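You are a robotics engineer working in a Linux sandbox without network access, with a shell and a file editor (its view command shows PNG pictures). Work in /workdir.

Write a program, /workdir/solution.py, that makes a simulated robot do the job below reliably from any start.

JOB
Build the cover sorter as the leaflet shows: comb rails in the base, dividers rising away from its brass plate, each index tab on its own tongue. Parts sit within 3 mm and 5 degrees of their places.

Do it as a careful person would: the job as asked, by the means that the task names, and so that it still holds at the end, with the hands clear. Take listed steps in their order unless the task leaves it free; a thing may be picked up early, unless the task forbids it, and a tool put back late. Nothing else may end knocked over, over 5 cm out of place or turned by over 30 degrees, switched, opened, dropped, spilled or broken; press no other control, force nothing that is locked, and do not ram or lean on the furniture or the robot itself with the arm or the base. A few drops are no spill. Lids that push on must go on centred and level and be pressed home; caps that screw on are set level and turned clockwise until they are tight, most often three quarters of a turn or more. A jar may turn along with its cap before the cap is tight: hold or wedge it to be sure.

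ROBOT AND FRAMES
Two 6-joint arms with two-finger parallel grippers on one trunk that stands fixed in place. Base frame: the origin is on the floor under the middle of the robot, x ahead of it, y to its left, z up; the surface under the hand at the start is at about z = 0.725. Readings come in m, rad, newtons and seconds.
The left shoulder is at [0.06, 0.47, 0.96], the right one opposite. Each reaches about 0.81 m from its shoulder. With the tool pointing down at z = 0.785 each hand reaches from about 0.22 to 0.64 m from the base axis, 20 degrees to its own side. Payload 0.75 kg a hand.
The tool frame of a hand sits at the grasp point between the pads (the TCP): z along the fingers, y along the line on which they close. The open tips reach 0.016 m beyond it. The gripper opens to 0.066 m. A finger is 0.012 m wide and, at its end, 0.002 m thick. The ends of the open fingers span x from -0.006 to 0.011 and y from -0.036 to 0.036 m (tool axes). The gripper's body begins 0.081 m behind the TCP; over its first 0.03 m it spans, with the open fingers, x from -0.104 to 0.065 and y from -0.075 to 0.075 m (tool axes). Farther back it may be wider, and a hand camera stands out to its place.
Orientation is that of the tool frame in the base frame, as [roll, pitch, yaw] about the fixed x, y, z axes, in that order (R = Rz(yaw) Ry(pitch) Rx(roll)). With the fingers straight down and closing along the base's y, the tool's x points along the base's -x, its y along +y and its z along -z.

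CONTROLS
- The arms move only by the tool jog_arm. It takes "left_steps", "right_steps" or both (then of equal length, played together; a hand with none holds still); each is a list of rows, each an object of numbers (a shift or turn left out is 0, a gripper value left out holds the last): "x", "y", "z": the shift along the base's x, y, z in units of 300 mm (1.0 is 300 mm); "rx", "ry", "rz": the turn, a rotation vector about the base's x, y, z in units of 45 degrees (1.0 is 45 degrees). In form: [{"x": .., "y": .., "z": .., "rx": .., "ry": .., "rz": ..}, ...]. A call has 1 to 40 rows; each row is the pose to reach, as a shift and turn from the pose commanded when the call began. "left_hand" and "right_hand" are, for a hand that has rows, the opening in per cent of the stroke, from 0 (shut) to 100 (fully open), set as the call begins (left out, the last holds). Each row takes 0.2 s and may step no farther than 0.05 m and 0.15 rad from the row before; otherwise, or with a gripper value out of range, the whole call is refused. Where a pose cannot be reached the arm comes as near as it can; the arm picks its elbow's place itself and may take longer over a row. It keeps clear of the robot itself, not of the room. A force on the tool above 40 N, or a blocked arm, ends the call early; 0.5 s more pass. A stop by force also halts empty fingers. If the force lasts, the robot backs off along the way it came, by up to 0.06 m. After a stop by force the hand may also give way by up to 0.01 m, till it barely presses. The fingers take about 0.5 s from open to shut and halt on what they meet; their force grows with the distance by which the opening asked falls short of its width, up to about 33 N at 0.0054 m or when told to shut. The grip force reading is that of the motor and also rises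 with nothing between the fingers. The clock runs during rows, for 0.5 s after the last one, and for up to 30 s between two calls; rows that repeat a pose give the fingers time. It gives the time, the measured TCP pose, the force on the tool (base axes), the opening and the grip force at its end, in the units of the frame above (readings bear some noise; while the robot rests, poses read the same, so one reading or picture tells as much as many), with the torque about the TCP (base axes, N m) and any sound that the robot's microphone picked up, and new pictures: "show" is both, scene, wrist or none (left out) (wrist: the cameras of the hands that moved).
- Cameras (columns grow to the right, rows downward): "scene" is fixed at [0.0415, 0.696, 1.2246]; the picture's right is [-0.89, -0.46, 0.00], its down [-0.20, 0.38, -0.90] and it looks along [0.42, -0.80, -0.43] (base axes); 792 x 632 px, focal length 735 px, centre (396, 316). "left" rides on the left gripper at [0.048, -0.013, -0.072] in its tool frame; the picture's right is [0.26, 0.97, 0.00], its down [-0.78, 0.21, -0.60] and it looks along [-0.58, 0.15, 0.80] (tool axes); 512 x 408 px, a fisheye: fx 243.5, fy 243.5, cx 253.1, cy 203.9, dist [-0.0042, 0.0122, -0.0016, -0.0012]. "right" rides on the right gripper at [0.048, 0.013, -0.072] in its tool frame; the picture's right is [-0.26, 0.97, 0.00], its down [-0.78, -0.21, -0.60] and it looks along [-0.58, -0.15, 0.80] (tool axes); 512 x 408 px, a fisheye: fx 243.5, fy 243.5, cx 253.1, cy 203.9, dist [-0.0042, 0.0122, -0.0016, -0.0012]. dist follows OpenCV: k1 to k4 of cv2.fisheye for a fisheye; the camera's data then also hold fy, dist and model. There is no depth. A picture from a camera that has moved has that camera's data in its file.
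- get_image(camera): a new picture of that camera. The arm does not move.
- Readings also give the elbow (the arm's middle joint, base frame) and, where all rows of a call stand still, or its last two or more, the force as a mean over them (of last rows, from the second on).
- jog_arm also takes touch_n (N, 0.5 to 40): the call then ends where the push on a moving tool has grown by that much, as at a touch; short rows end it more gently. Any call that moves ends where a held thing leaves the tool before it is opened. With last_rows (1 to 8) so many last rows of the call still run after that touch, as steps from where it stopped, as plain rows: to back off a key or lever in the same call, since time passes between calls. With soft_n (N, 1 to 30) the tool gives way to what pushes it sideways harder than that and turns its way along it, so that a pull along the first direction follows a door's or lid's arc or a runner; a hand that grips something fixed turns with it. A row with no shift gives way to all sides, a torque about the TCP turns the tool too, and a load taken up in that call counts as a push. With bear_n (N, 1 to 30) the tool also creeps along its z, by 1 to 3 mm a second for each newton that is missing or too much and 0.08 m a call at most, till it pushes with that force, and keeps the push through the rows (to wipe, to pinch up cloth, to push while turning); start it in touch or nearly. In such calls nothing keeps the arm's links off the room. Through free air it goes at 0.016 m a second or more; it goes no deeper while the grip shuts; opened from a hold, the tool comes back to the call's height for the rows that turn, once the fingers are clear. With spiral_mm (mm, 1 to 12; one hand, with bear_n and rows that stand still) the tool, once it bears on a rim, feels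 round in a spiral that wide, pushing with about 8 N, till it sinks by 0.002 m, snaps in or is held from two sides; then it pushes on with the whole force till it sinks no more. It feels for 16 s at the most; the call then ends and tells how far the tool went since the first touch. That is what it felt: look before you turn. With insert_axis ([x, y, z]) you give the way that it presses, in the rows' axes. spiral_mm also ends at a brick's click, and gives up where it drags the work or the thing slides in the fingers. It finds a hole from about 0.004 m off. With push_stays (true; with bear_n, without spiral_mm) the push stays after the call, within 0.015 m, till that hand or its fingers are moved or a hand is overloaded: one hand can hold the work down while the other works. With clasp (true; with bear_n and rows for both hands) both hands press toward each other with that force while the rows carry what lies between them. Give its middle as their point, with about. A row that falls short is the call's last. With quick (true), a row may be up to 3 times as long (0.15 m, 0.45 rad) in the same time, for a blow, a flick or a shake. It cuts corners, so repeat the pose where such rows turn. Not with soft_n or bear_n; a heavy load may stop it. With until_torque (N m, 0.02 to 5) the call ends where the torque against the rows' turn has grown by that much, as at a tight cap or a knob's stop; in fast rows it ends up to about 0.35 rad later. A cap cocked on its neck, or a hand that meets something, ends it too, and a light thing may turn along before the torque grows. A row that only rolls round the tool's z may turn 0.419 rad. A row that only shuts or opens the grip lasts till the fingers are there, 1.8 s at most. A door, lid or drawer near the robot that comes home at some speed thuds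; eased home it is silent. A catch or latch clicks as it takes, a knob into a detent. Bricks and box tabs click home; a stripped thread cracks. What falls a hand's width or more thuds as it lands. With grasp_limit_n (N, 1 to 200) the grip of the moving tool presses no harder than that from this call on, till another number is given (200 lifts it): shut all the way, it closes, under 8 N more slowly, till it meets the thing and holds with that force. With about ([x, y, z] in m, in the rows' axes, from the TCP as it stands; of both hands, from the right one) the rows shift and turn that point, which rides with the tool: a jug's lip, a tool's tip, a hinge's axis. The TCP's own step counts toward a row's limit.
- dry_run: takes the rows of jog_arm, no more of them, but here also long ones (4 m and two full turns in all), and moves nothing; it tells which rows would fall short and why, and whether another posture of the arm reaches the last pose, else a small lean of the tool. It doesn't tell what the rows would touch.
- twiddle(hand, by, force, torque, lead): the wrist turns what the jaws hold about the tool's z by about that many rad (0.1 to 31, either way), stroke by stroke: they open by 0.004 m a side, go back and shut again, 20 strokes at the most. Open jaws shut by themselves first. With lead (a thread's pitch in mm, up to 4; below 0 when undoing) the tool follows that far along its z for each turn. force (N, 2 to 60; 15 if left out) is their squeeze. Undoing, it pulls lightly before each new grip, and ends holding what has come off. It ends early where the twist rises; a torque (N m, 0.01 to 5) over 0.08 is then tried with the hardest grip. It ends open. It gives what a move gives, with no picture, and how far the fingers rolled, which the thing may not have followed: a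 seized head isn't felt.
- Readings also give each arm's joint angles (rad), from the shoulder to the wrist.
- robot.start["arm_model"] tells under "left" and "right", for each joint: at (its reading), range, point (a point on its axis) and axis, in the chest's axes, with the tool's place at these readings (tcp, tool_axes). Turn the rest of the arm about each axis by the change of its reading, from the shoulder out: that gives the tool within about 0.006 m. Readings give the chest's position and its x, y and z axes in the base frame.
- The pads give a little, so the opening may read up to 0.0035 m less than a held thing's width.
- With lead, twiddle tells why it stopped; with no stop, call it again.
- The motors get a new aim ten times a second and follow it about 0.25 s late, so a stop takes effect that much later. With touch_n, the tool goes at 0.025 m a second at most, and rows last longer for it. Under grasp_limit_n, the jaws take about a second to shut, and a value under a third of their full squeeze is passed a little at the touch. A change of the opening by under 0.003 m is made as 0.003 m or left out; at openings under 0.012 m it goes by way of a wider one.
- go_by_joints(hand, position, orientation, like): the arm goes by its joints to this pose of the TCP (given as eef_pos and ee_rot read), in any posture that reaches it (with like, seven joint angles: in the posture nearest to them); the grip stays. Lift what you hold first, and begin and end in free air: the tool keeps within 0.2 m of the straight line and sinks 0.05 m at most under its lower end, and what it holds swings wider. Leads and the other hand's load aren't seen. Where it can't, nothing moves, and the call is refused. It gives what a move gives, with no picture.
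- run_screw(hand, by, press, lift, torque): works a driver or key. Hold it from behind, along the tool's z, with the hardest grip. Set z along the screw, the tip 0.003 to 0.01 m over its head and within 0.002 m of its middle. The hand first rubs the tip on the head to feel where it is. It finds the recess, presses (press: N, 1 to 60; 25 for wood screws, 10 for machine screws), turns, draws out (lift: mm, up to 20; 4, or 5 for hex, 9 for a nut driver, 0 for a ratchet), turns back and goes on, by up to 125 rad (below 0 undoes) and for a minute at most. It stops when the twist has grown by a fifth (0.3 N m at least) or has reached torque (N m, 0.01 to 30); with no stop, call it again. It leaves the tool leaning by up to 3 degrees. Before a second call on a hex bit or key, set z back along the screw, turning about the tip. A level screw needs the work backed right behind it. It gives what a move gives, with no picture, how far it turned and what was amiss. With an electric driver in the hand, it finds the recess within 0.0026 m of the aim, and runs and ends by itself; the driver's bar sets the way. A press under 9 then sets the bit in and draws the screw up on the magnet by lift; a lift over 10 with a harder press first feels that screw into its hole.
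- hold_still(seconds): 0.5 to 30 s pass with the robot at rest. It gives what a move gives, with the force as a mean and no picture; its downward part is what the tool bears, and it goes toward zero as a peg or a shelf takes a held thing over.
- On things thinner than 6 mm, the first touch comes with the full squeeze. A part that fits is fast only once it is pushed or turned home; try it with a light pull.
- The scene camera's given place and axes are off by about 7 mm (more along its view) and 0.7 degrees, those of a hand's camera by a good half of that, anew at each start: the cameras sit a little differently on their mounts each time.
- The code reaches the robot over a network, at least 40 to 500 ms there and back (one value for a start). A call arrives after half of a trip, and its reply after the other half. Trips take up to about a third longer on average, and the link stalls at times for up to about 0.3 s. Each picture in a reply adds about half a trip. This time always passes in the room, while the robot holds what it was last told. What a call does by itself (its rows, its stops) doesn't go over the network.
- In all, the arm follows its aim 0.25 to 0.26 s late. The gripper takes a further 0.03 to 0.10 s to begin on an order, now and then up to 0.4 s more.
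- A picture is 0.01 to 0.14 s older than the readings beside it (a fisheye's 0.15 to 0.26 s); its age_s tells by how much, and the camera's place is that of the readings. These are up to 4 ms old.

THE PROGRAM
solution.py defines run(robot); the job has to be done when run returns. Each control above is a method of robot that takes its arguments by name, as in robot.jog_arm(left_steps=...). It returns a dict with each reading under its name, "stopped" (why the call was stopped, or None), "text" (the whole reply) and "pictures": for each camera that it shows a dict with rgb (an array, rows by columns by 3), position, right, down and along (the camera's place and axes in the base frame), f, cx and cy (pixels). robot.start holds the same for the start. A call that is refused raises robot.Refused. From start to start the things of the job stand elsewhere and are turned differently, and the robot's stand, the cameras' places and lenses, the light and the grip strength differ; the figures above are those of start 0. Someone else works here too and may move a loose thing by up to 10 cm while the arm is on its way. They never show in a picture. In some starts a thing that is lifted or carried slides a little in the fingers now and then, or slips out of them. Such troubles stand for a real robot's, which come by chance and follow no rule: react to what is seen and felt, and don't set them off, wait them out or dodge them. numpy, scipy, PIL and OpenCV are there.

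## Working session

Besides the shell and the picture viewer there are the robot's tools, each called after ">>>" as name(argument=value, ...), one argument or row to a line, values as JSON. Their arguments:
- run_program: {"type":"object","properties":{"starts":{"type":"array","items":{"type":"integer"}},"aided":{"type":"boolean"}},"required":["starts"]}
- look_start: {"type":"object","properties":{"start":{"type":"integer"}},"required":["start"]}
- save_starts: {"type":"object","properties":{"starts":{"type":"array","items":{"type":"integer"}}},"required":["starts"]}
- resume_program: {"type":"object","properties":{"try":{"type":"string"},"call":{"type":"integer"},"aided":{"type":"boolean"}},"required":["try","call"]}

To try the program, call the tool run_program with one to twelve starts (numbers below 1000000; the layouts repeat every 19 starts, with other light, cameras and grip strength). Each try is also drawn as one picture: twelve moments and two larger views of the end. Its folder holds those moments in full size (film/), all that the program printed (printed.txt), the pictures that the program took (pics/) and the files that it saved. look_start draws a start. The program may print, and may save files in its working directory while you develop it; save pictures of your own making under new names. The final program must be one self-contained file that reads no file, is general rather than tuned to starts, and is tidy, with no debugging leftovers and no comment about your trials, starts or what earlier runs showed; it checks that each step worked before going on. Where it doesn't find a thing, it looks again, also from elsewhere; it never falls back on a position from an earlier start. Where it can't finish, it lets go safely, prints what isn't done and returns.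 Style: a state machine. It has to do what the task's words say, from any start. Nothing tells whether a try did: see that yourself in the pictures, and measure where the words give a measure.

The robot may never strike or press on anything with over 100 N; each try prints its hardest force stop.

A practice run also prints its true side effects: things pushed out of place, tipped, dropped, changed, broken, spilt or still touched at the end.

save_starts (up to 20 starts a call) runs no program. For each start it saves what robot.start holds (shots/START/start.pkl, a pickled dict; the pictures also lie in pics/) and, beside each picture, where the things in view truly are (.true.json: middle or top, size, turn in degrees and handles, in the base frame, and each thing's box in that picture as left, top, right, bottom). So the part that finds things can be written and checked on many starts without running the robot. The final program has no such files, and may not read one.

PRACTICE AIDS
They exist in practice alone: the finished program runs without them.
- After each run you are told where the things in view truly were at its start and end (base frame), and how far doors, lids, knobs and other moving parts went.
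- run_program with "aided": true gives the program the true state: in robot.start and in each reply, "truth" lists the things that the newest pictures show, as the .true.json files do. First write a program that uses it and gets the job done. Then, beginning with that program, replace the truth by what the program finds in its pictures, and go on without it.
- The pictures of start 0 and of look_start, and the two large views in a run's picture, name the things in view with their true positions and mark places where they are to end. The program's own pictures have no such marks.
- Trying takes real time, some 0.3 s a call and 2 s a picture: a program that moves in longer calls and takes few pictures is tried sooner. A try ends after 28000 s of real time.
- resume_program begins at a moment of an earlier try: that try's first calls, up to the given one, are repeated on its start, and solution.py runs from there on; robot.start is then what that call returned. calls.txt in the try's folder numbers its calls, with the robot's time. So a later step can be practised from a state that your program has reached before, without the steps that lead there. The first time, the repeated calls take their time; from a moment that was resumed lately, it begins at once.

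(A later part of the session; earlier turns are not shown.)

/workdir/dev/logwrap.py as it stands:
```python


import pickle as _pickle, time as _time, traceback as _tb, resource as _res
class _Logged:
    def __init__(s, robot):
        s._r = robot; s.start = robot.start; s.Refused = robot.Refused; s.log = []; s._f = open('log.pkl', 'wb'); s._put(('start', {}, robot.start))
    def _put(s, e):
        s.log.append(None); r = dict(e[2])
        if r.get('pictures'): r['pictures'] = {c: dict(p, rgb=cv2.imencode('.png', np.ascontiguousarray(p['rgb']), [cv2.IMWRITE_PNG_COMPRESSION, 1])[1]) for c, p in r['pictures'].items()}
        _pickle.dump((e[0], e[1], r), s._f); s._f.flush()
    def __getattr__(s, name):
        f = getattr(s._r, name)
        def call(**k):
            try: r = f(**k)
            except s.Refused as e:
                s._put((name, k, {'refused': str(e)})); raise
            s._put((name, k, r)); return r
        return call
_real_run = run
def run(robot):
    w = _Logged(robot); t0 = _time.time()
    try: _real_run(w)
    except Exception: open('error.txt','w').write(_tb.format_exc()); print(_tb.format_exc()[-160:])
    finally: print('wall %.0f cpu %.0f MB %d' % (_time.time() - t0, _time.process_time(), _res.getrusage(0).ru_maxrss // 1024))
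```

```bash
cd /workdir; python dev/judge.py runs/022_*; for r in 44 16; do echo == $r; grep -v "^[0-9]* [0-9]*    \(   fit\|bring\|steady\|look\|base\)" runs/022_start$r/trace.txt | grep -v "GRASP\|APPROACH -> GRASP\|SEAT ->\|CARRY -> \|SITE -> CHOOSE\|RELEASE -> \|LIFT -> \|RECOVER" | cut -c1-170 | head -64; done
```

```text
runs/022_start14 OK pur6:1.2/0 div2:1.2/0 yel3:1.1/0 maxtilt 0
runs/022_start15 OK yel3:2.1/2 blu5:1.5/0 pur6:1.4/0 maxtilt 2
runs/022_start16 OK div3:1.1/0 red1:0.9/1 rai-1:0.8/0 maxtilt 1
runs/022_start44 BAD yel3:365.7/0 ora2:217.1/90 div0:0.9/0 maxtilt 90
== 44
23 85 SURVEY -> SEARCH base [403.4 -43.2 724.9] -90.7
23 85 SEARCH -> SITE 
23 85 CHOOSE -> APPROACH comb rail left grip [-19.3 0.0 43.4][ 0.34  0.   -0.94] cost 1.8 home False goal [404.4 44.8 736.9] -1
60 174 CHOOSE -> APPROACH comb rail right grip [-19.7 0.0 43.0][ 0.42  0.   -0.91] cost 0.2 home True goal [402.2 -132.0 737.1] -1
95 255 CHOOSE -> APPROACH comb rail left grip [-19.3 0.0 43.4][ 0.34  0.   -0.94] cost 0.1 home True goal [405.7 44.5 737.0] -1
134 344 CHOOSE -> APPROACH divider 7 right grip [19.3 -0.0 117.4][-0.34  0.   -0.94] cost 0.1 home True goal [488.5 -46.7 745.4] -91
178 437 CHOOSE -> APPROACH divider 6 right grip [18.0 -0.0 107.7][-0.09  0.   -1.  ] cost 0.9 home True goal [460.3 -46.0 745.3] -91
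224 526 CHOOSE -> APPROACH divider 5 right grip [-10.0 -0.0 96.7][-0.09  0.   -1.  ] cost 0.9 home True goal [432.2 -45.2 745.2] -91
268 614 CHOOSE -> APPROACH divider 4 right grip [-10.5 -0.0 86.0][ 0.  0. -1.] cost 0.9 home True goal [404.5 -44.5 744.9] -91
311 698 CHOOSE -> APPROACH divider 3 right grip [18.0 -0.0 74.7][-0.09  0.   -1.  ] cost 0.9 home True goal [376.5 -44.5 745.0] -91
352 782 CHOOSE -> APPROACH divider 2 right grip [10.0 0.0 63.7][ 0.09  0.   -1.  ] cost 0.8 home True goal [348.9 -42.9 744.8] -91
401 879 CHOOSE -> APPROACH divider 1 right grip [-18.0 0.0 52.7][ 0.09  0.   -1.  ] cost 0.9 home True goal [320.4 -42.3 744.7] 89
444 966 CHOOSE -> APPROACH green tab left grip [-5.7 0.0 21.0][ 0.42  0.   -0.91] cost 0.9 home True goal [432.3 -57.9 845.3] -91
476 1040 CHOOSE -> APPROACH blue tab left grip [3.5 -0.0 23.0][ 0.  0. -1.] cost 1.6 home False goal [349.7 26.7 811.7] -91
502 1104 CHOOSE -> APPROACH blue tab right grip [4.0 -0.0 22.7][-0.09  0.   -1.  ] cost 0.0 home True goal [459.3 -87.5 856.8] -91
530 1168 CHOOSE -> APPROACH purple tab left grip [3.5 -0.0 23.0][ 0.  0. -1.] cost 1.6 home False goal [349.5 26.5 812.4] -91
545 1209 LIFT TROUBLE Trouble('the purple tab has slipped out of the fingers')
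565 1255 SURVEY -> SEARCH base [404.4 -43.9 725.0] -90.9
573 1298    search purple tab [525.0 342.0 725.0] True [0.82 0.9  0.87] [524.3 342.0 731.3] up [0.82 0.57 0.02]
573 1298 SEARCH -> SITE 
573 1298 CHOOSE -> APPROACH purple tab left grip [0.0 11.6 17.2][-0.   -0.91 -0.42] cost 11.7 home False goal [404.3 -30.1 834.4] 89
602 1373 CHOOSE -> APPROACH purple tab right grip [-0.0 -3.5 23.0][ 0.  0. -1.] cost 0.4 home True goal [486.8 -115.6 867.8] -91
626 1434 CHOOSE -> APPROACH red tab left grip [-3.5 0.0 23.0][ 0.  0. -1.] cost 0.0 home True goal [349.2 26.0 812.0] -91
640 1471 LIFT TROUBLE Trouble('the red tab has slipped out of the fingers')
660 1518 SURVEY -> SEARCH base [404.1 -44.4 724.9] -90.8
667 1553    search red tab [360.0 369.0 725.0] True [0.88 0.9  0.89] [354.5 369.9 730.6] up [0.91 0.4  0.03]
667 1553 SEARCH -> SITE 
667 1553 CHOOSE -> APPROACH red tab left grip [0.0 11.1 18.5][-0.   -0.87 -0.5 ] cost 11.7 home False goal [403.9 -30.8 834.4] 89
701 1632 CHOOSE -> APPROACH red tab right grip [-0.0 -4.0 22.7][ 0.    0.09 -1.  ] cost 0.4 home True goal [349.0 25.8 812.3] -91
736 1708 CHOOSE -> APPROACH orange tab left grip [3.5 -0.0 23.0][ 0.  0. -1.] cost 0.1 home True goal [376.9 -2.5 823.3] 89
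750 1748 LIFT TROUBLE Trouble('the orange tab has slipped out of the fingers')
770 1794 SURVEY -> SEARCH base [404.2 -44.7 725.0] -90.9
776 1825    search orange tab [333.0 -543.0 725.0] False [0.41 0.37 0.38] [491.3 269.3 803.4] up [0.   0.29 0.96]
785 1874    search orange tab [491.3 269.3 803.4] False [0. 0. 0.] [491.2 269.4 803.4] up [0.   0.29 0.96]
793 1919    search orange tab [336.0 -516.0 725.0] False [0. 0. 0.] [491.2 269.4 803.4] up [0.   0.29 0.96]
793 1919 SEARCH TROUBLE Trouble('the orange tab is not found')
812 1979 SURVEY -> SEARCH base [404.3 -44.7 724.9] -90.9
819 2015    search orange tab [336.0 -513.0 725.0] False [0. 0. 0.] [491.2 269.3 803.4] up [0.   0.29 0.96]
828 2063    search orange tab [491.3 269.3 803.4] False [0. 0. 0.] [491.3 269.3 803.4] up [0.   0.29 0.96]
834 2096    search orange tab [477.0 135.0 725.0] True [0.91 0.93 0.93] [484.0 154.4 730.9] up [-0.16 -0.99  0.01]
834 2096 SEARCH -> SITE 
834 2096 CHOOSE TROUBLE Trouble('the orange tab cannot be brought to its place')
853 2157 SURVEY -> SEARCH base [404.3 -44.8 724.9] -90.9
853 2157 SEARCH -> SITE 
853 2157 SITE -> APPROACH base right grip [18.4 -83.6 73.1][-0.09 -0.01 -1.  ] cost 3.7 home False goal [389.3 -44.8 725.0] -91
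872 2205 SLIDE -> SITE base [391.3 -44.9 725.9] -91.3
872 2205 SITE -> APPROACH base right grip [18.4 -83.7 73.2][-0.09 -0.01 -1.  ] cost 3.7 home False goal [391.3 -44.9 725.0] -91
890 2244 SLIDE -> SITE base [390.9 -45.5 725.3] -91.4
890 2244 SITE -> APPROACH base right grip [18.4 -83.7 73.2][-0.09 -0.01 -1.  ] cost 3.7 home False goal [390.9 -45.5 725.0] -91
911 2288 SLIDE -> SITE base [391.0 -45.9 725.0] -91.4
911 2288 SITE -> APPROACH base right grip [18.4 -83.8 73.2][-0.09 -0.01 -1.  ] cost 3.7 home False goal [391.0 -45.9 725.0] -91
928 2325 SLIDE -> SITE base [391.0 -45.8 725.2] -91.4
928 2325 CHOOSE TROUBLE Trouble('the orange tab cannot be brought to its place')
947 2377 SURVEY -> SEARCH base [390.9 -46.1 725.2] -91.4
947 2377 SEARCH -> SITE 
947 2377 SITE -> APPROACH base right grip [18.4 -83.8 73.2][-0.09 -0.01 -1.  ] cost 3.7 home False goal [375.9 -34.1 725.0] -91
968 2428 SLIDE -> SITE base [375.2 -37.2 725.3] -93.5
968 2428 SITE -> APPROACH base left grip [10.4 -83.8 73.2][ 0.09 -0.01 -1.  ] cost 3.7 home False goal [375.2 -37.2 725.0] -93
987 2478 SLIDE -> SITE base [375.0 -37.7 725.2] -93.5
987 2478 SITE -> APPROACH base left grip [10.4 -83.8 73.2][ 0.09 -0.01 -1.  ] cost 3.7 home False goal [375.0 -37.7 725.0] -93
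1006 2518 SLIDE -> SITE base [374.8 -37.6 724.9] -93.6
1006 2518 CHOOSE TROUBLE Trouble('the orange tab cannot be brought to its place')
1024 2561 SURVEY -> SEARCH base [374.9 -37.8 725.0] -93.6
1024 2561 SEARCH -> SITE 
== 16
21 44 SURVEY -> SEARCH base [373.1 -37.5 725.0] -172.7
21 44 SEARCH -> SITE 
21 44 SITE -> APPROACH yellow tab right grip [1.8 -0.0 23.7][ 0.26 -0.   -0.97] cost 2.4 home False goal [373.1 -37.5 745.0] 97
39 118 SITE -> APPROACH yellow tab left grip [-4.5 0.0 22.3][ 0.17  0.   -0.98] cost 0.3 home False goal [345.0 330.0 725.0] 180
58 171 CHOOSE -> APPROACH comb rail left grip [-9.5 -0.0 44.3][-0.17  0.   -0.98] cost 0.4 home True goal [287.4 -48.0 736.9] 97
92 252 CHOOSE -> APPROACH comb rail left grip [-19.7 0.0 43.0][ 0.42  0.   -0.91] cost 0.1 home True goal [462.2 -25.5 736.9] -83
127 322 CHOOSE -> APPROACH divider 7 right grip [-8.7 -0.0 117.4][-0.34  0.   -0.94] cost 0.1 home True goal [386.4 -121.6 744.9] -173
166 416 CHOOSE -> APPROACH divider 6 right grip [-18.0 0.0 107.7][ 0.09  0.   -1.  ] cost 0.9 home True goal [384.1 -93.3 744.7] -173
206 497 CHOOSE -> APPROACH divider 5 right grip [-18.0 0.0 96.7][ 0.09  0.   -1.  ] cost 0.9 home True goal [380.3 -65.4 744.5] -173
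248 579 CHOOSE -> APPROACH divider 4 right grip [-18.0 0.0 85.7][ 0.09  0.   -1.  ] cost 0.9 home True goal [376.5 -37.9 744.6] -173
289 665 CHOOSE -> APPROACH divider 3 right grip [18.0 -0.0 74.7][-0.09  0.   -1.  ] cost 0.8 home True goal [372.7 -10.2 744.7] -173
326 751 CHOOSE -> APPROACH divider 2 right grip [18.0 -0.0 63.7][-0.09  0.   -1.  ] cost 0.9 home True goal [369.3 17.4 745.0] -173
364 848 CHOOSE -> APPROACH divider 1 right grip [18.0 -0.0 52.7][-0.09  0.   -1.  ] cost 1.2 home True goal [365.9 45.5 745.0] -173
412 960 CHOOSE -> APPROACH green tab left grip [-0.0 4.9 21.9][ 0.   -0.26 -0.97] cost 0.9 home True goal [366.3 -68.1 845.7] 7
427 1002 LIFT TROUBLE Trouble('the green tab has slipped out of the fingers')
448 1051 SURVEY -> SEARCH base [376.6 -38.1 725.0] -172.6
457 1098    search green tab [594.0 255.0 725.0] True [0.81 0.8  0.8 ] [584.4 265.6 728.3] up [ 0.82 -0.57 -0.  ]
457 1098 SEARCH -> SITE 
457 1098 CHOOSE TROUBLE Trouble('the green tab cannot be brought to its place')
475 1155 SURVEY -> SEARCH base [376.3 -37.9 725.0] -172.6
475 1155 SEARCH -> SITE 
475 1155 SITE -> APPROACH purple tab left grip [3.5 -0.0 23.0][ 0.  0. -1.] cost 0.1 home False goal [525.0 420.0 725.0] 0
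494 1210 SITE -> APPROACH base left grip [17.5 -85.2 73.0][-0.09  0.   -1.  ] cost 3.6 home False goal [361.2 22.0 725.0] 176
523 1273 SLIDE -> SITE base [363.1 23.1 725.2] 176.8
523 1273 CHOOSE -> APPROACH green tab left grip [-0.0 -14.5 11.0][ 0.    0.91 -0.42] cost 10.3 home True goal [347.6 -3.7 845.9] 177
558 1353 CHOOSE -> APPROACH blue tab left grip [-4.0 0.0 22.7][ 0.09  0.   -1.  ] cost 0.1 home True goal [318.1 -29.8 856.4] -3
584 1416 CHOOSE -> APPROACH purple tab left grip [4.5 -0.0 22.3][-0.17  0.   -0.98] cost 0.2 home True goal [288.6 -55.6 867.7] 177
609 1476 CHOOSE -> APPROACH red tab left grip [3.5 -0.0 23.0][ 0.  0. -1.] cost 0.0 home True goal [436.0 76.9 812.2] 177
623 1512 LIFT TROUBLE Trouble('the red tab has slipped out of the fingers')
643 1559 SURVEY -> SEARCH base [363.2 23.9 724.7] 176.8
651 1600    search red tab [447.0 339.0 725.0] True [0.9  0.9  0.89] [445.7 340.9 728.6] up [ 1.   -0.01  0.  ]
651 1600 SEARCH -> SITE 
651 1600 CHOOSE TROUBLE Trouble('the red tab cannot be brought to its place')
669 1650 SURVEY -> SEARCH base [363.1 23.9 724.8] 176.8
669 1650 SEARCH -> SITE 
669 1650 CHOOSE -> APPROACH red tab left grip [0.0 12.4 15.5][-0. -1. -0.] cost 10.1 home True goal [435.9 76.7 812.5] -3
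697 1721 CHOOSE -> APPROACH orange tab left grip [3.5 -0.0 23.0][ 0.  0. -1.] cost 0.1 home True goal [406.7 49.3 823.4] 177
710 1755 LIFT TROUBLE Trouble('the orange tab has slipped out of the fingers')
730 1802 SURVEY -> SEARCH base [363.3 23.7 724.9] 176.8
737 1836    search orange tab [351.0 420.0 725.0] True [0.94 0.92 0.94] [345.7 424.3 729.7] up [ 0.92 -0.4  -0.01]
737 1836 SEARCH -> SITE 
737 1836 CHOOSE -> APPROACH orange tab left grip [-0.0 -12.5 10.9][0.   0.98 0.17] cost 21.6 home False goal [435.0 347.0 731.0] -0
755 1890 CHOOSE -> APPROACH orange tab left grip [-0.0 13.8 17.2][ 0.   -0.71 -0.71] cost 10.6 home True goal [406.6 49.7 823.3] -3
783 1955 CHOOSE -> APPROACH yellow tab left grip [-0.0 -3.5 23.0][ 0.  0. -1.] cost 0.4 home True goal [376.9 23.2 834.5] 177
810 2020 CHOOSE -> INSPECT 
815 2042 INSPECT -> FINISH 
816 2050 FINISH -> DONE 
```

```bash
cd /workdir; ls; wc -l src/*.py; cat build.sh; ls runs | tail -5
```

```text
build.sh
cases
dev
packs
pics
runs
shots
solution.py
src
start0
   236 src/a_geometry.py
   165 src/b_pictures.py
   182 src/c_arms.py
   377 src/d_world.py
   105 src/e_motion.py
   218 src/f_finding.py
   251 src/g_planning.py
   209 src/h_kit.py
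   168 src/i_station.py
   232 src/j_scout.py
   113 src/k_seating.py
   297 src/l_builder.py
  2553 total
#!/bin/bash
# usage: build.sh [experiment files...]  (with logging wrapper) | build.sh final
cd /workdir
if [ "$1" = final ]; then cat src/*.py > solution.py; else cat src/*.py "$@" dev/logwrap.py > solution.py; fi
python -c "compile(open('solution.py').read(),'solution.py','exec')"
021_start56
022_start14
022_start15
022_start16
022_start44
```

```bash
cd /workdir; cat src/l_builder.py
```

```text
# --------------------------------------------------------------------------------------
# The job, as a state machine
# --------------------------------------------------------------------------------------
TRIES_PER_PART, TRIES_TO_PUT_AWAY = 14, 4


class State(Enum):
    SURVEY = auto()
    SEARCH = auto()
    SITE = auto()
    CHOOSE = auto()
    APPROACH = auto()
    GRASP = auto()
    SLIDE = auto()
    LIFT = auto()
    CARRY = auto()
    SEAT = auto()
    RELEASE = auto()
    INSPECT = auto()
    RECOVER = auto()
    REPLAN = auto()
    LET_GO = auto()
    FINISH = auto()
    DONE = auto()


AFTER_TROUBLE = {State.RECOVER: State.LET_GO, State.LET_GO: State.FINISH, State.FINISH: State.DONE}


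class Builder:
    """Each state is a method that returns the next state; one that meets trouble leads to RECOVER.

    Every move of a part and every trouble with it uses up one of its tries.
    """

    def __init__(self, robot):
        self.station = Station(robot)
        self.world, self.planner = self.station.world, self.station.planner
        self.kit = Kit(self.world)
        self.scout = Scout(self.station, self.kit)
        self.part = self.move = self.lost = None
        self.tries = Counter()
        self.front_known = self.stuck = False
        self.slides_left = 4

    def run(self):
        state = State.SURVEY
        while state is not State.DONE:
            try:
                state = getattr(self, state.name.lower())()
            except (Trouble, self.station.robot.Refused) as trouble:
                print(f"{state.name.lower()}: {trouble}")
                self.lost = getattr(trouble, "lost", None)
                self.tries[self.part] += 1
                state = AFTER_TROUBLE.get(state, State.RECOVER)
        for part in self.kit.to_do():
            print(f"not done: the {part.body.name} is not in its place")

    def holding(self):
        return self.move is not None and self.part.body.parent is self.move.hand

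    def take_up(self, part, move):
        """Go in for a move, if a hand can make it and the part has tries left."""
        self.part, self.move = part, move if move.hand and self.tries[part] < TRIES_PER_PART else None
        self.tries[part] += self.move is not None
        return self.move is not None

    def map_table(self):
        self.planner.tabletop = Tabletop([shot.placed() for shot in self.scout.shots], self.world.solids())

    def survey(self):
        """Find the kit, or check that it is still where it was."""
        kit, scout, station = self.kit, self.scout, self.station
        before = kit.base.pose()
        scout.survey()
        if not scout.find_base():
            raise Trouble("the base is not found")
        if self.stuck or not np.allclose(before, kit.base.pose(), atol=0.015):
            self.slides_left = 4
        for rack in kit.racks:
            if not scout.find_rack(rack) and not rack.present and kit.plates_in(rack):
                raise Trouble(f"the {rack.name} is not found")
            scout.review([rack])
        unseen = [tab for tab in kit.loose_tabs() if not scout.find_tab(tab)]
        scout.review(self.world.solids())
        for tab in unseen:
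            scout.find_tab(tab)
        self.map_table()
        station.study([station.shoot_scene()], [], {station.scene: None}, least=0.4)
        self.front_known = self.front_known or scout.find_front()
        if not self.front_known:
            raise Trouble("the brass plate is not found")
        return State.REPLAN if self.holding() else State.SEARCH

    def search(self):
        """Look closer for each part that was lost or has not been found."""
        for part in self.kit.in_order():
            if not part.body.present:
                if not self.scout.find_lost(part):
                    raise Trouble(f"the {part.body.name} is not found")
                self.map_table()
        return State.SITE

    def site(self):
        """Move tabs out of the way, and slide the base to where the arms reach all its seats."""
        kit, planner = self.kit, self.planner
        if self.slides_left:
            site = choose_site(kit, planner, 0.0 if self.stuck else 1.2 if kit.plates_in(kit.base) else 0.6)
            for tab in kit.loose_tabs():
                if tab_in_the_way(kit, planner, tab, site) and self.take_up(tab, move_aside(kit, planner, tab, site)):
                    return State.APPROACH
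            self.slides_left, self.stuck = self.slides_left - 1, False
            if not np.allclose(site, kit.base.pose(), atol=0.004) and self.take_up(kit.board, slide_toward(kit, planner, site)):
                return State.APPROACH
        self.slides_left = 0
        return State.CHOOSE

    def choose(self):
        """The next part's next move. A tab that has toppled may have to be laid another way round before it can be stood up."""
        kit, planner = self.kit, self.planner
        if not kit.to_do():
            return State.INSPECT
        part = kit.to_do()[0]
        spots = planner.spots(planner.obstacles([part.body])) if part.is_tab else []
        move = planner.next_move(part, [part.home], kit.free_seats(part), spots)
        if move.hand is None and part.body.pose()[2, 2] < 0.5:
            move = planner.next_move(part, spots[:8], [], [Place(None, spot.local @ turn @ TAB_LYING) for spot in spots for turn in EITHER_WAY])
        if not self.take_up(part, move):
            self.stuck = True
            raise Trouble(f"the {part.body.name} cannot be brought to its place")
        return State.APPROACH

    def approach(self):
        station, hand, body, grip = self.station, self.move.hand, self.part.body, self.move.grip
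        needed = {body: IN_SEAT, body.root(): in_own_axes(body.root().pose(), on_table(0.004, 0.03))}
        station.make_way_for(hand)
        station.descend_on(body.root(), hand, body.pose() @ grip.take @ pose(-EZ * STAND_OFF), opening=grip.taking)
        station.look(hand, needed)
        near = grip.take @ pose(-EZ * (0.025 if grip.gap > NARROW_GAP else 0.01))
        station.guide(hand, body.pose() @ near)
        station.look(hand, needed)
        for _ in range(3):
            if abs((inverse(hand.pose()) @ body.pose() @ near)[1, 3]) > 0.0008:
                station.guide(hand, body.pose() @ near)
        take = pose(-EZ * 0.002 * (grip.cost >= AWKWARD and not self.part.is_tab)) @ body.pose() @ grip.take
        station.guide(hand, take, 0.005)
        for _ in range(2):
            if np.linalg.norm((hand.pose() - take)[:3, 3]) > 0.002:
                station.guide(hand, take, steady=True)
        return State.GRASP

    def grasp(self):
        hand, body, grip = self.move.hand, self.part.body, self.move.grip
        hand.drive.relax(opening=0.0, hold=3)
        if not -0.0036 < hand.arm.opening - grip.width < 0.002:
            raise Trouble(f"the {body.name} is not between the fingers")
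        if self.part is self.kit.board:
            return State.SLIDE
        self.world.attach(body, hand)
        self.world.loosen(body, in_own_axes(body.local, GRASP_SPREAD))
        self.world.loosen(body, in_own_axes(body.pose(), on_table(0.0, 0.3 * self.part.is_tab)))
        for _ in range(2):
            self.world.impose(hand, body, grip.tool, (1, 0.0003, 1, 0.005, 1, 0.005))
        return State.LIFT

    def slide(self):
        station, hand, base, site = self.station, self.move.hand, self.kit.base, self.move.goal()
        tool = inverse(base.pose()) @ hand.pose()
        for number, place in enumerate(between(base.pose(), site, 0.008, 0.03) + [site] * 2):
            station.guide(hand, place @ tool, 0.003, steady=True)
            if number % 3 == 2:
                self.track_base(tool)
        hand.drive.relax()
        self.track_base(tool)
        hand.drive.relax(opening=self.move.grip.leaving, hold=3)
        station.guide(hand, hand.pose() @ pose(-EZ * STAND_OFF))
        self.world.loosen(base, NUDGED)
        station.look(hand, {base: NUDGED})
        return State.SITE

    def track_base(self, tool):
        hand, base = self.move.hand, self.kit.base
        yaw = yaw_of(base.pose())
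        middle = hand.pose()[:3, 3] - rotation(EZ * yaw) @ tool[:3, 3]
        self.world.put(base, upright(*middle[:2], TABLE_Z, yaw), None, (0.004, 0.006, 0.001, 0.01, 0.01, 0.05))
        self.station.look(hand, {base: NUDGED})

    def look_at_held(self):
        self.station.look(self.move.hand, {self.part.body: in_own_axes(self.part.body.local, IN_HAND)})

    def lift(self):
        hand, depth, self.part.place = self.move.hand, self.part.place.depth, None
        self.station.guide(hand, pose(EZ * (depth + HOVER)) @ hand.pose(), 0.005)
        self.look_at_held()
        return State.CARRY

    def carry(self):
        place = self.move.place
        above = pose(EZ * (place.depth + HOVER)) @ self.move.goal()
        self.station.descend_on(place.parent and place.parent.root(), self.move.hand, above @ inverse(self.part.body.local))
        Seating(self.station, self.part, self.move).look()
        return State.SEAT

    def seat(self):
        seating, place = Seating(self.station, self.part, self.move), self.move.place
        if not place.depth:
            seating.set_down()
        elif self.part in self.kit.rails and place.parent is self.kit.base:
            seating.seat_rail()
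        else:
            seating.seat_plainly((place.depth, place.depth / 2) if place.supports else (place.depth,))
        return State.RELEASE

    def release(self):
        hand, part, place = self.move.hand, self.part, self.move.place
        loose = in_own_axes(self.move.goal(), on_table(0.003, 0.1))
        hand.drive.relax()
        hand.drive.relax(opening=self.move.grip.leaving, hold=3)
        self.kit.rest(part, place, part.play if place.depth else loose, self.move.turn)
        self.station.guide(hand, hand.pose() @ pose(-EZ * STAND_OFF), 0.006)
        self.station.look(hand, {part.body: IN_SEAT if place.depth else loose})
        if place is part.home and not self.kit.sits(part):
            raise Trouble(f"the {part.body.name} does not sit right")
        return State.SITE

    def inspect(self):
        """Look at the sorter from both sides; each part has to be seen in its place."""
        station, base, reports = self.station, self.kit.base, []
        for hand in station.hands:
            _, tool = self.planner.viewpoint([hand], transform(base.pose(), EZ * 0.16), np.array((-0.3, hand.arm.side, 1.5)), 0.18)
            if tool is not None:
                station.make_way_for(hand)
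                station.travel(hand, tool)
                reports.append(station.look(hand, {base: NUDGED}, {part.body: IN_SEAT for part in self.kit.in_order()}).report)
        for body in (part.body for part in self.kit.in_order()):
            if max((report[body][0] for report in reports if report[body][1] >= 2 * FEWEST_POINTS), default=1) < 0.4:
                raise Trouble(f"the {body.name} is not seen in its place", body)
        return State.CHOOSE if self.kit.to_do() else State.FINISH

    def recover(self):
        """Forget where a lost thing was, and get the hand clear, with its part if it still has it."""
        kit, hand, lost = self.kit, self.move and self.move.hand, self.lost
        if self.holding() and hand.arm.opening < 0.002:
            lost = self.part.body
        elif self.holding() and lost is self.part.body:
            self.world.loosen(lost, 3 * in_own_axes(lost.local, IN_HAND))
            lost = None
        if lost in (kit.base, *kit.racks):
            lost.present = False
        elif lost is not None:
            kit.lose(next(part for part in kit.in_order() if part.body is lost))
        elif hand is not None:
            shun(self.move.grip, self.part.grips)
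        if hand is not None and hand.pose()[2, 3] < TABLE_Z + 0.25:
            if self.holding():
                hand.drive.back_off(EZ * (self.part.home.depth + HOVER))
            else:
                hand.drive.back_off(np.zeros(3), opening=hand.arm.opening + LEAVING_GAP, hold=3)
                hand.drive.back_off(-STAND_OFF * hand.pose()[:3, 2])
        return State.SURVEY if self.tries[self.part] < TRIES_PER_PART + TRIES_TO_PUT_AWAY * self.holding() else State.LET_GO

    def replan(self):
        """Go on with the part that is in the hand, or put it away where that is out of reach or keeps failing."""
        part, move, obstacles = self.part, self.move, self.planner.obstacles([self.part.body])
        self.look_at_held()
        away = self.kit.free_seats(part) + (self.planner.spots(obstacles) if part.is_tab else [])
        targets = [(move.place, move.turn, 0.6 * self.tries[part])] + [target for place in away for target in place.targets(EASY)]
        held = Grip(inverse(part.body.local), move.grip.width, 0.0)
        best = self.planner.best_move([held], {move.hand: np.zeros(1)}, targets, obstacles)
        if best.hand is None:
            raise Trouble(f"there is no place for the {part.body.name}")
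        move.place, move.turn = best.place, best.turn
        return State.CARRY

    def let_go(self):
        """A part that could not be put away is lowered till it nearly touches something, and left there."""
        if self.holding():
            station, hand = self.station, self.move.hand
            points, obstacles = station.outline(hand), self.planner.obstacles([self.part.body])
            station.travel(hand, pose(EX * max(0, self.planner.tabletop.edge + 0.12 - hand.pose()[0, 3])) @ hand.pose())
            tools = np.array([pose(-EZ * drop) @ hand.pose() for drop in np.arange(0, 0.4, 0.002)])
            station.guide(hand, tools[np.argmax(self.planner.clearance(tools, points, obstacles) < 0)])
            hand.drive.relax(opening=self.move.grip.leaving, hold=3)
            self.kit.lose(self.part)
            station.guide(hand, hand.pose() @ pose(-EZ * STAND_OFF))
        return State.FINISH

    def finish(self):
        for hand in self.station.hands:
            self.station.park(hand)
        return State.DONE


def run(robot):
    Builder(robot).run()
```

```bash
cd /workdir; cat src/g_planning.py
```

```text
# --------------------------------------------------------------------------------------
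# Planning: grips, places, and ways through free air
# --------------------------------------------------------------------------------------
PAD = np.array((0.0035, 0, 0.006))
TAKING_GAP, LEAVING_GAP, NARROW_GAP = 0.014, 0.008, 0.0045
STAND_OFF, HOVER = 0.05, 0.022
LIP_DEPTH = 0.0055
AMPLE = 0.02
EASY, REGRIP, AWKWARD = 3.0, 1.5, 8.0
TRUNK_FRONT = 0.13
EITHER_WAY = (np.eye(4), upright(0, 0, 0, np.pi))
TAB_LYING = pose(EZ * TAB_SIZE[1] / 2, rotation(EX * np.pi / 2)) @ pose(-EZ * TAB_SIZE[2] / 2)
ALONG, ACROSS = (0, np.pi), (-np.pi / 2, np.pi / 2)


class Grip:
    """A tool pose in a part's frame, with the width between the pads, a cost, and the gap to leave on the way in.

    A skewed grip is taken with the tool turned about the upright; the part swivels as the jaws shut.
    """

    def __init__(self, tool, width, cost, gap=TAKING_GAP, skew=0.0):
        self.tool, self.width, self.cost, self.gap = tool, width, cost, gap
        self.take = upright(0, 0, 0, skew) @ tool
        self.taking, self.leaving = width + gap, width + min(gap, LEAVING_GAP)


def gather(grips, *names):
    return [np.array([getattr(grip, name) for grip in grips]) for name in names]


def shun(grip, grips):
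    """A grip that has led to trouble, and those much like it, cost more from now on."""
    for other in grips:
        other.cost += np.allclose(other.take[:3, 3], grip.take[:3, 3], atol=0.01) and turn_between(other.take, grip.take) < 0.2


def pads_at(point, heading, lean):
    return tool_pose(point, heading, np.radians(lean)) @ pose(-PAD)


def tips_at(point, heading, lean, direction):
    """A tool whose fingertips reach in a direction as far as a point, with their foremost corner there."""
    tool = pads_at((0, 0, 0), heading, lean)
    corners = transform(tool, FINGER_PIECES[0][[0, 2]])
    reach = corners @ direction
    return pose(point - corners[reach > reach.max() - 1e-4].mean(axis=0)) @ tool


def plate_grips(top, thickness):
    return [Grip(pads_at((x, 0, top - 0.009), heading, lean), thickness, (x / 0.05) ** 2 + ((lean - 20) / 40) ** 2)
            for x, heading, lean in product((np.arange(6) - 2.5) * SLOT_PITCH, ALONG, range(-45, 46, 5))]


def tab_grips():
    """By its faces or by its ends."""
    point, leans = (0, 0, TAB_SIZE[2] - 0.009), range(-55, 56, 5)
    square_on = [Grip(pads_at(point, heading, lean), width, cost + (lean / 35) ** 2)
                 for headings, width, cost in ((ALONG, TAB_SIZE[1], 0), (ACROSS, TAB_SIZE[0], 0.3))
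                 for heading, lean in product(headings, leans)]
    skewed = [Grip(pads_at(point, heading, lean), TAB_SIZE[1], 1 + (lean / 35) ** 2 + (skew / 0.35) ** 2, 2 * TAKING_GAP, skew)
              for heading, lean, skew in product(ALONG, leans, (-0.25, 0.25, -0.5, 0.5)) if abs(lean) >= 30]
    return square_on + skewed


def lying_grips(middle, height, width, thickness, steepest, gap):
    """A part that lies on a face is pinched across, with the tool leaning so that it can stand the part up."""
    return [Grip(tips_at((middle, side * 0.3 * thickness, height), heading, side * np.sign(heading) * lean, side * EY), width, AWKWARD, gap)
            for side, heading, lean in product((-1, 1), ACROSS, range(45, steepest + 1, 5))]


def lip_grips():
    """The base is pinched by the lip between a groove and its side."""
    inner, outer = GROOVE_X + GROOVE_WIDTH / 2, BASE_SIZE[0] / 2
    return [Grip(tips_at((side * (inner + outer) / 2, y, BASE_SIZE[2] - LIP_DEPTH), heading, lean, -EZ), outer - inner,
                 (lean / 25) ** 2 + (y / 0.08) ** 2, NARROW_GAP)
            for side, y, heading, lean in product((-1, 1), np.linspace(-0.08, 0.08, 9), ACROSS, range(-40, 41, 10))]


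class Place:
    """Where a part may rest. It first engages 'depth' above that, and is lined up by two supports if given."""

    def __init__(self, parent, local, depth=0.0, supports=(), either_way=True, toll=0.0):
        self.parent, self.local, self.depth, self.supports, self.toll = parent, local, depth, supports, toll
        self.turns = EITHER_WAY if either_way else EITHER_WAY[:1]

    def targets(self, rest=0.0):
        return [(self, turn, rest + self.toll) for turn in self.turns]

    def nominal(self):
        return self.local if self.parent is None else self.parent.pose() @ self.local

    def pose(self):
        if not self.supports:
            return self.nominal()
        left, right = (transform(body.pose(), point) for body, point in self.supports)
        return upright(*(left + right)[:2] / 2, self.nominal()[2, 3], np.arctan2(*(right - left)[1::-1]))


class Move:
    """One hand takes a part with a grip and brings it to a place, maybe half turned."""

    def __init__(self, cost, hand, grip, place, turn):
        self.cost, self.hand, self.grip, self.place, self.turn = cost, hand, grip, place, turn

    def goal(self):
        return self.place.pose() @ self.turn


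def shortfall(margin, ample):
    """A cost that grows as a margin shrinks, and is infinite without one."""
    return np.where(margin < 0, np.inf, np.clip(1 - margin / ample, 0, 1) ** 2)


class Planner:
    def __init__(self, world):
        self.world = world
        self.tabletop = None

    def obstacles(self, without=()):
        return [(body.shape, body.pose()) for body in self.world.solids() if body not in without]

    def clearance(self, tools, points, obstacles):
        """For each tool pose, the least room to spare round points that ride on the tool."""
        placed, room = transform_by_each(tools, points[:, :3]), points[:, 3]
        floor = TABLE_Z if self.tabletop is None else grid_lookup(self.tabletop.heights, placed)
        spare = np.minimum(placed[..., 2] - floor, placed[..., 0] - TRUNK_FRONT + room) - room
        within = AMPLE + room.max()
        low, high = placed.min(axis=(0, 1)) - within, placed.max(axis=(0, 1)) + within
        for shape, place in obstacles:
            reach = np.linalg.norm(np.abs(shape.bounds).max(axis=0))
            if (place[:3, 3] > low - reach).all() and (place[:3, 3] < high + reach).all():
                spare = np.minimum(spare, shape.distance(transform(inverse(place), placed), within) - room)
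        return np.minimum(spare.min(axis=1), AMPLE)

    def tool_costs(self, hand, tools, openings, rise, obstacles):
        """What each tool pose costs, with the open hand's way in and out and the lift."""
        stages = np.array([tools, tools @ pose(-EZ * STAND_OFF / 2), tools @ pose(-EZ * STAND_OFF), pose(EZ * rise) @ tools])
        joints = hand.joints_for(stages)
        leeway = hand.arm.leeway(joints).min(axis=0)
        costs = shortfall(leeway, 0.25) + 3 * shortfall(leeway, 0.06)
        costs[np.ptp(joints, axis=0).max(axis=1) > 0.9] = np.inf
        for opening in np.unique(openings):
            chosen = np.isfinite(costs) & (openings == opening)
            if chosen.any():
                spare = self.clearance(stages[:, chosen].reshape(-1, 4, 4), hand_points(opening), obstacles)
                costs[chosen] += 2 * shortfall(spare.reshape(len(stages), -1).min(axis=0) + 0.001, 0.008)
        return costs

    def taking_costs(self, grips, place, rise, obstacles):
        costs, takes, openings = gather(grips, "cost", "take", "taking")
        return {hand: costs + self.tool_costs(hand, place @ takes, openings, rise, obstacles) for hand in self.world.hands.values()}

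    def best_move(self, grips, taking, targets, obstacles):
        """The cheapest move to one of the targets, each a place, a turn and what is left to pay from there."""
        best, (tools, openings) = Move(np.inf, None, None, None, None), gather(grips, "tool", "leaving")
        for (place, turn, rest), (hand, costs) in product(targets, taking.items()):
            total = rest + costs
            open_to = total < best.cost
            if open_to.any():
                total[open_to] += self.tool_costs(hand, place.pose() @ turn @ tools[open_to], openings[open_to],
                                                  place.depth + HOVER, obstacles)
                if total.min() < best.cost:
                    best = Move(total.min(), hand, grips[total.argmin()], place, turn)
        return best

    def cost_from(self, grips, place, turn, targets, obstacles):
        """What it costs to leave a part in a place, grip it anew, and take it on to one of the targets."""
        taking = self.taking_costs(grips, place.pose() @ turn, place.depth + HOVER, obstacles)
        return REGRIP + place.toll + self.best_move(grips, taking, targets, obstacles).cost

    def next_move(self, part, places, seats, spots):
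        """The move that takes a part to one of the places, or to a seat or spot where it can be gripped anew."""
        grips, obstacles = part.grips, self.obstacles([part.body])
        taking = self.taking_costs(grips, part.body.pose(), part.place.depth + HOVER, obstacles)
        targets = [target for place in places for target in place.targets()]
        best = self.best_move(grips, taking, targets, obstacles)
        if best.cost > EASY:
            targets += [(seat, turn, self.cost_from(grips, seat, turn, targets, obstacles))
                        for seat, turn in product(seats, EITHER_WAY) if seat.toll + EASY < best.cost]
            best = self.best_move(grips, taking, targets, obstacles)
        for spot in spots:
            if best.cost < EASY + REGRIP:
                break
            move = self.best_move(grips, taking, spot.targets(), obstacles)
            if move.cost + REGRIP < best.cost:
                move.cost += self.cost_from(grips, spot, move.turn, targets, obstacles)
                best = min(best, move, key=lambda option: option.cost)
        return best

    def spots(self, obstacles, count=5):
        """Places on the bare table, in easy reach of the left hand and well apart from everything."""
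        points = grid_at(0.015)[::5, ::5].reshape(-1, 3)
        room = grid_lookup(self.tabletop.room, points) + 0.015
        for shape, place in obstacles:
            tall = max(0.0, place[2, 3] + shape.bounds[1, 2] - TABLE_Z - 0.06)
            flat = transform(inverse(place), points) * (1, 1, 0) + EZ * shape.bounds[1, 2] / 2
            room = np.minimum(room, shape.distance(flat, 0.2) - tall)
        merit = np.minimum(room, 0.07) - 0.15 * np.linalg.norm(points[:, :2] - (0.42, 0.33), axis=1)
        merit[room < 0.035] = -np.inf
        spots = []
        while np.isfinite(merit.max()) and len(spots) < 4 * count:
            point = points[merit.argmax()]
            spots += [Place(None, upright(*point[:2], TABLE_Z, yaw)) for yaw in np.arange(4) * np.pi / 4]
            merit[np.linalg.norm(points - point, axis=1) < 0.06] = -np.inf
        return spots

    def viewpoint(self, hands, point, direction, distance=0.22):
        """A hand and a pose from which its camera sees a point, as nearly as may be from a direction."""
        count, random, obstacles = 1500, self.world.random, self.obstacles()
        away = direction / np.linalg.norm(direction) + 0.45 * random.standard_normal((count, 3))
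        away[:, 2] = np.abs(away[:, 2])
        away /= np.linalg.norm(away, axis=1, keepdims=True)
        apart = distance * random.uniform(0.85, 1.5, count)
        across = np.cross(away, random.standard_normal((count, 3)))
        across /= np.linalg.norm(across, axis=1, keepdims=True)
        tools = np.tile(np.eye(4), (count, 1, 1))
        tools[:, :3, :3] = np.stack([np.cross(across, -away), across, -away], axis=2) @ axis_rotation(1, 0.17)
        wish = np.arccos(np.clip(away @ direction / np.linalg.norm(direction), -1, 1)) + 0.5 * apart / distance
        best = (np.inf, None, None)
        for hand in hands:
            tools[:, :3, 3] = point + apart[:, None] * away - tools[:, :3, :3] @ hand.camera.local[:3, 3]
            joints = hand.joints_for(tools)
            costs = wish + 0.3 * shortfall(hand.arm.leeway(joints), 0.25) + 0.03 * np.abs(joints - hand.arm.joints).max(axis=1)
            chosen = np.argsort(costs)[:150]
            costs = costs[chosen] + shortfall(self.clearance(tools[chosen], hand_points(FULL_OPENING), obstacles) - 0.015, 0.005)
            for shape, place in obstacles:
                into = inverse(place)
                costs += 2 * shape.hides(transform(into, point), transform(into, point + apart[chosen, None] * away[chosen]))
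            if costs.min() < best[0]:
                best = (costs.min(), hand, tools[chosen[costs.argmin()]].copy())
        return best[1:]

    def route(self, hand, goal, points, obstacles):
        """Joint vectors that lead to a goal, raised on the way as far as it takes, and the room along them."""
        start, best = hand.arm.joints, (-np.inf, None)
        ends = self.clearance(hand.poses_at(np.array([start, goal])), points, obstacles)
        for rises in sorted(product((0, 0.05, 0.1, 0.16, 0.23), repeat=2), key=sum):
            corners = [start] + [hand.arm.raised(joints, rise) for joints, rise in zip((start, goal), rises) if rise] + [goal]
            samples = np.concatenate([np.linspace(a, b, 2 + int(np.abs((b - a) / JOINT_STEPS).max() * 2))
                                      for a, b in zip(corners, corners[1:])])
            tools = hand.poses_at(samples)
            to_ends = np.linalg.norm(tools[:, None, :3, 3] - tools[[0, -1], :3, 3], axis=2)
            wanted = np.minimum(AMPLE, (ends + 0.25 * to_ends).min(axis=1))
            lack = np.minimum(self.clearance(tools, points, obstacles) - wanted, room_to_stand(hand.arm.forward(samples))).min()
            best = max(best, (lack - 0.01 * sum(rises), corners[1:]), key=lambda option: option[0])
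            if lack > -0.002:
                break
        return best[1], best[0]
```

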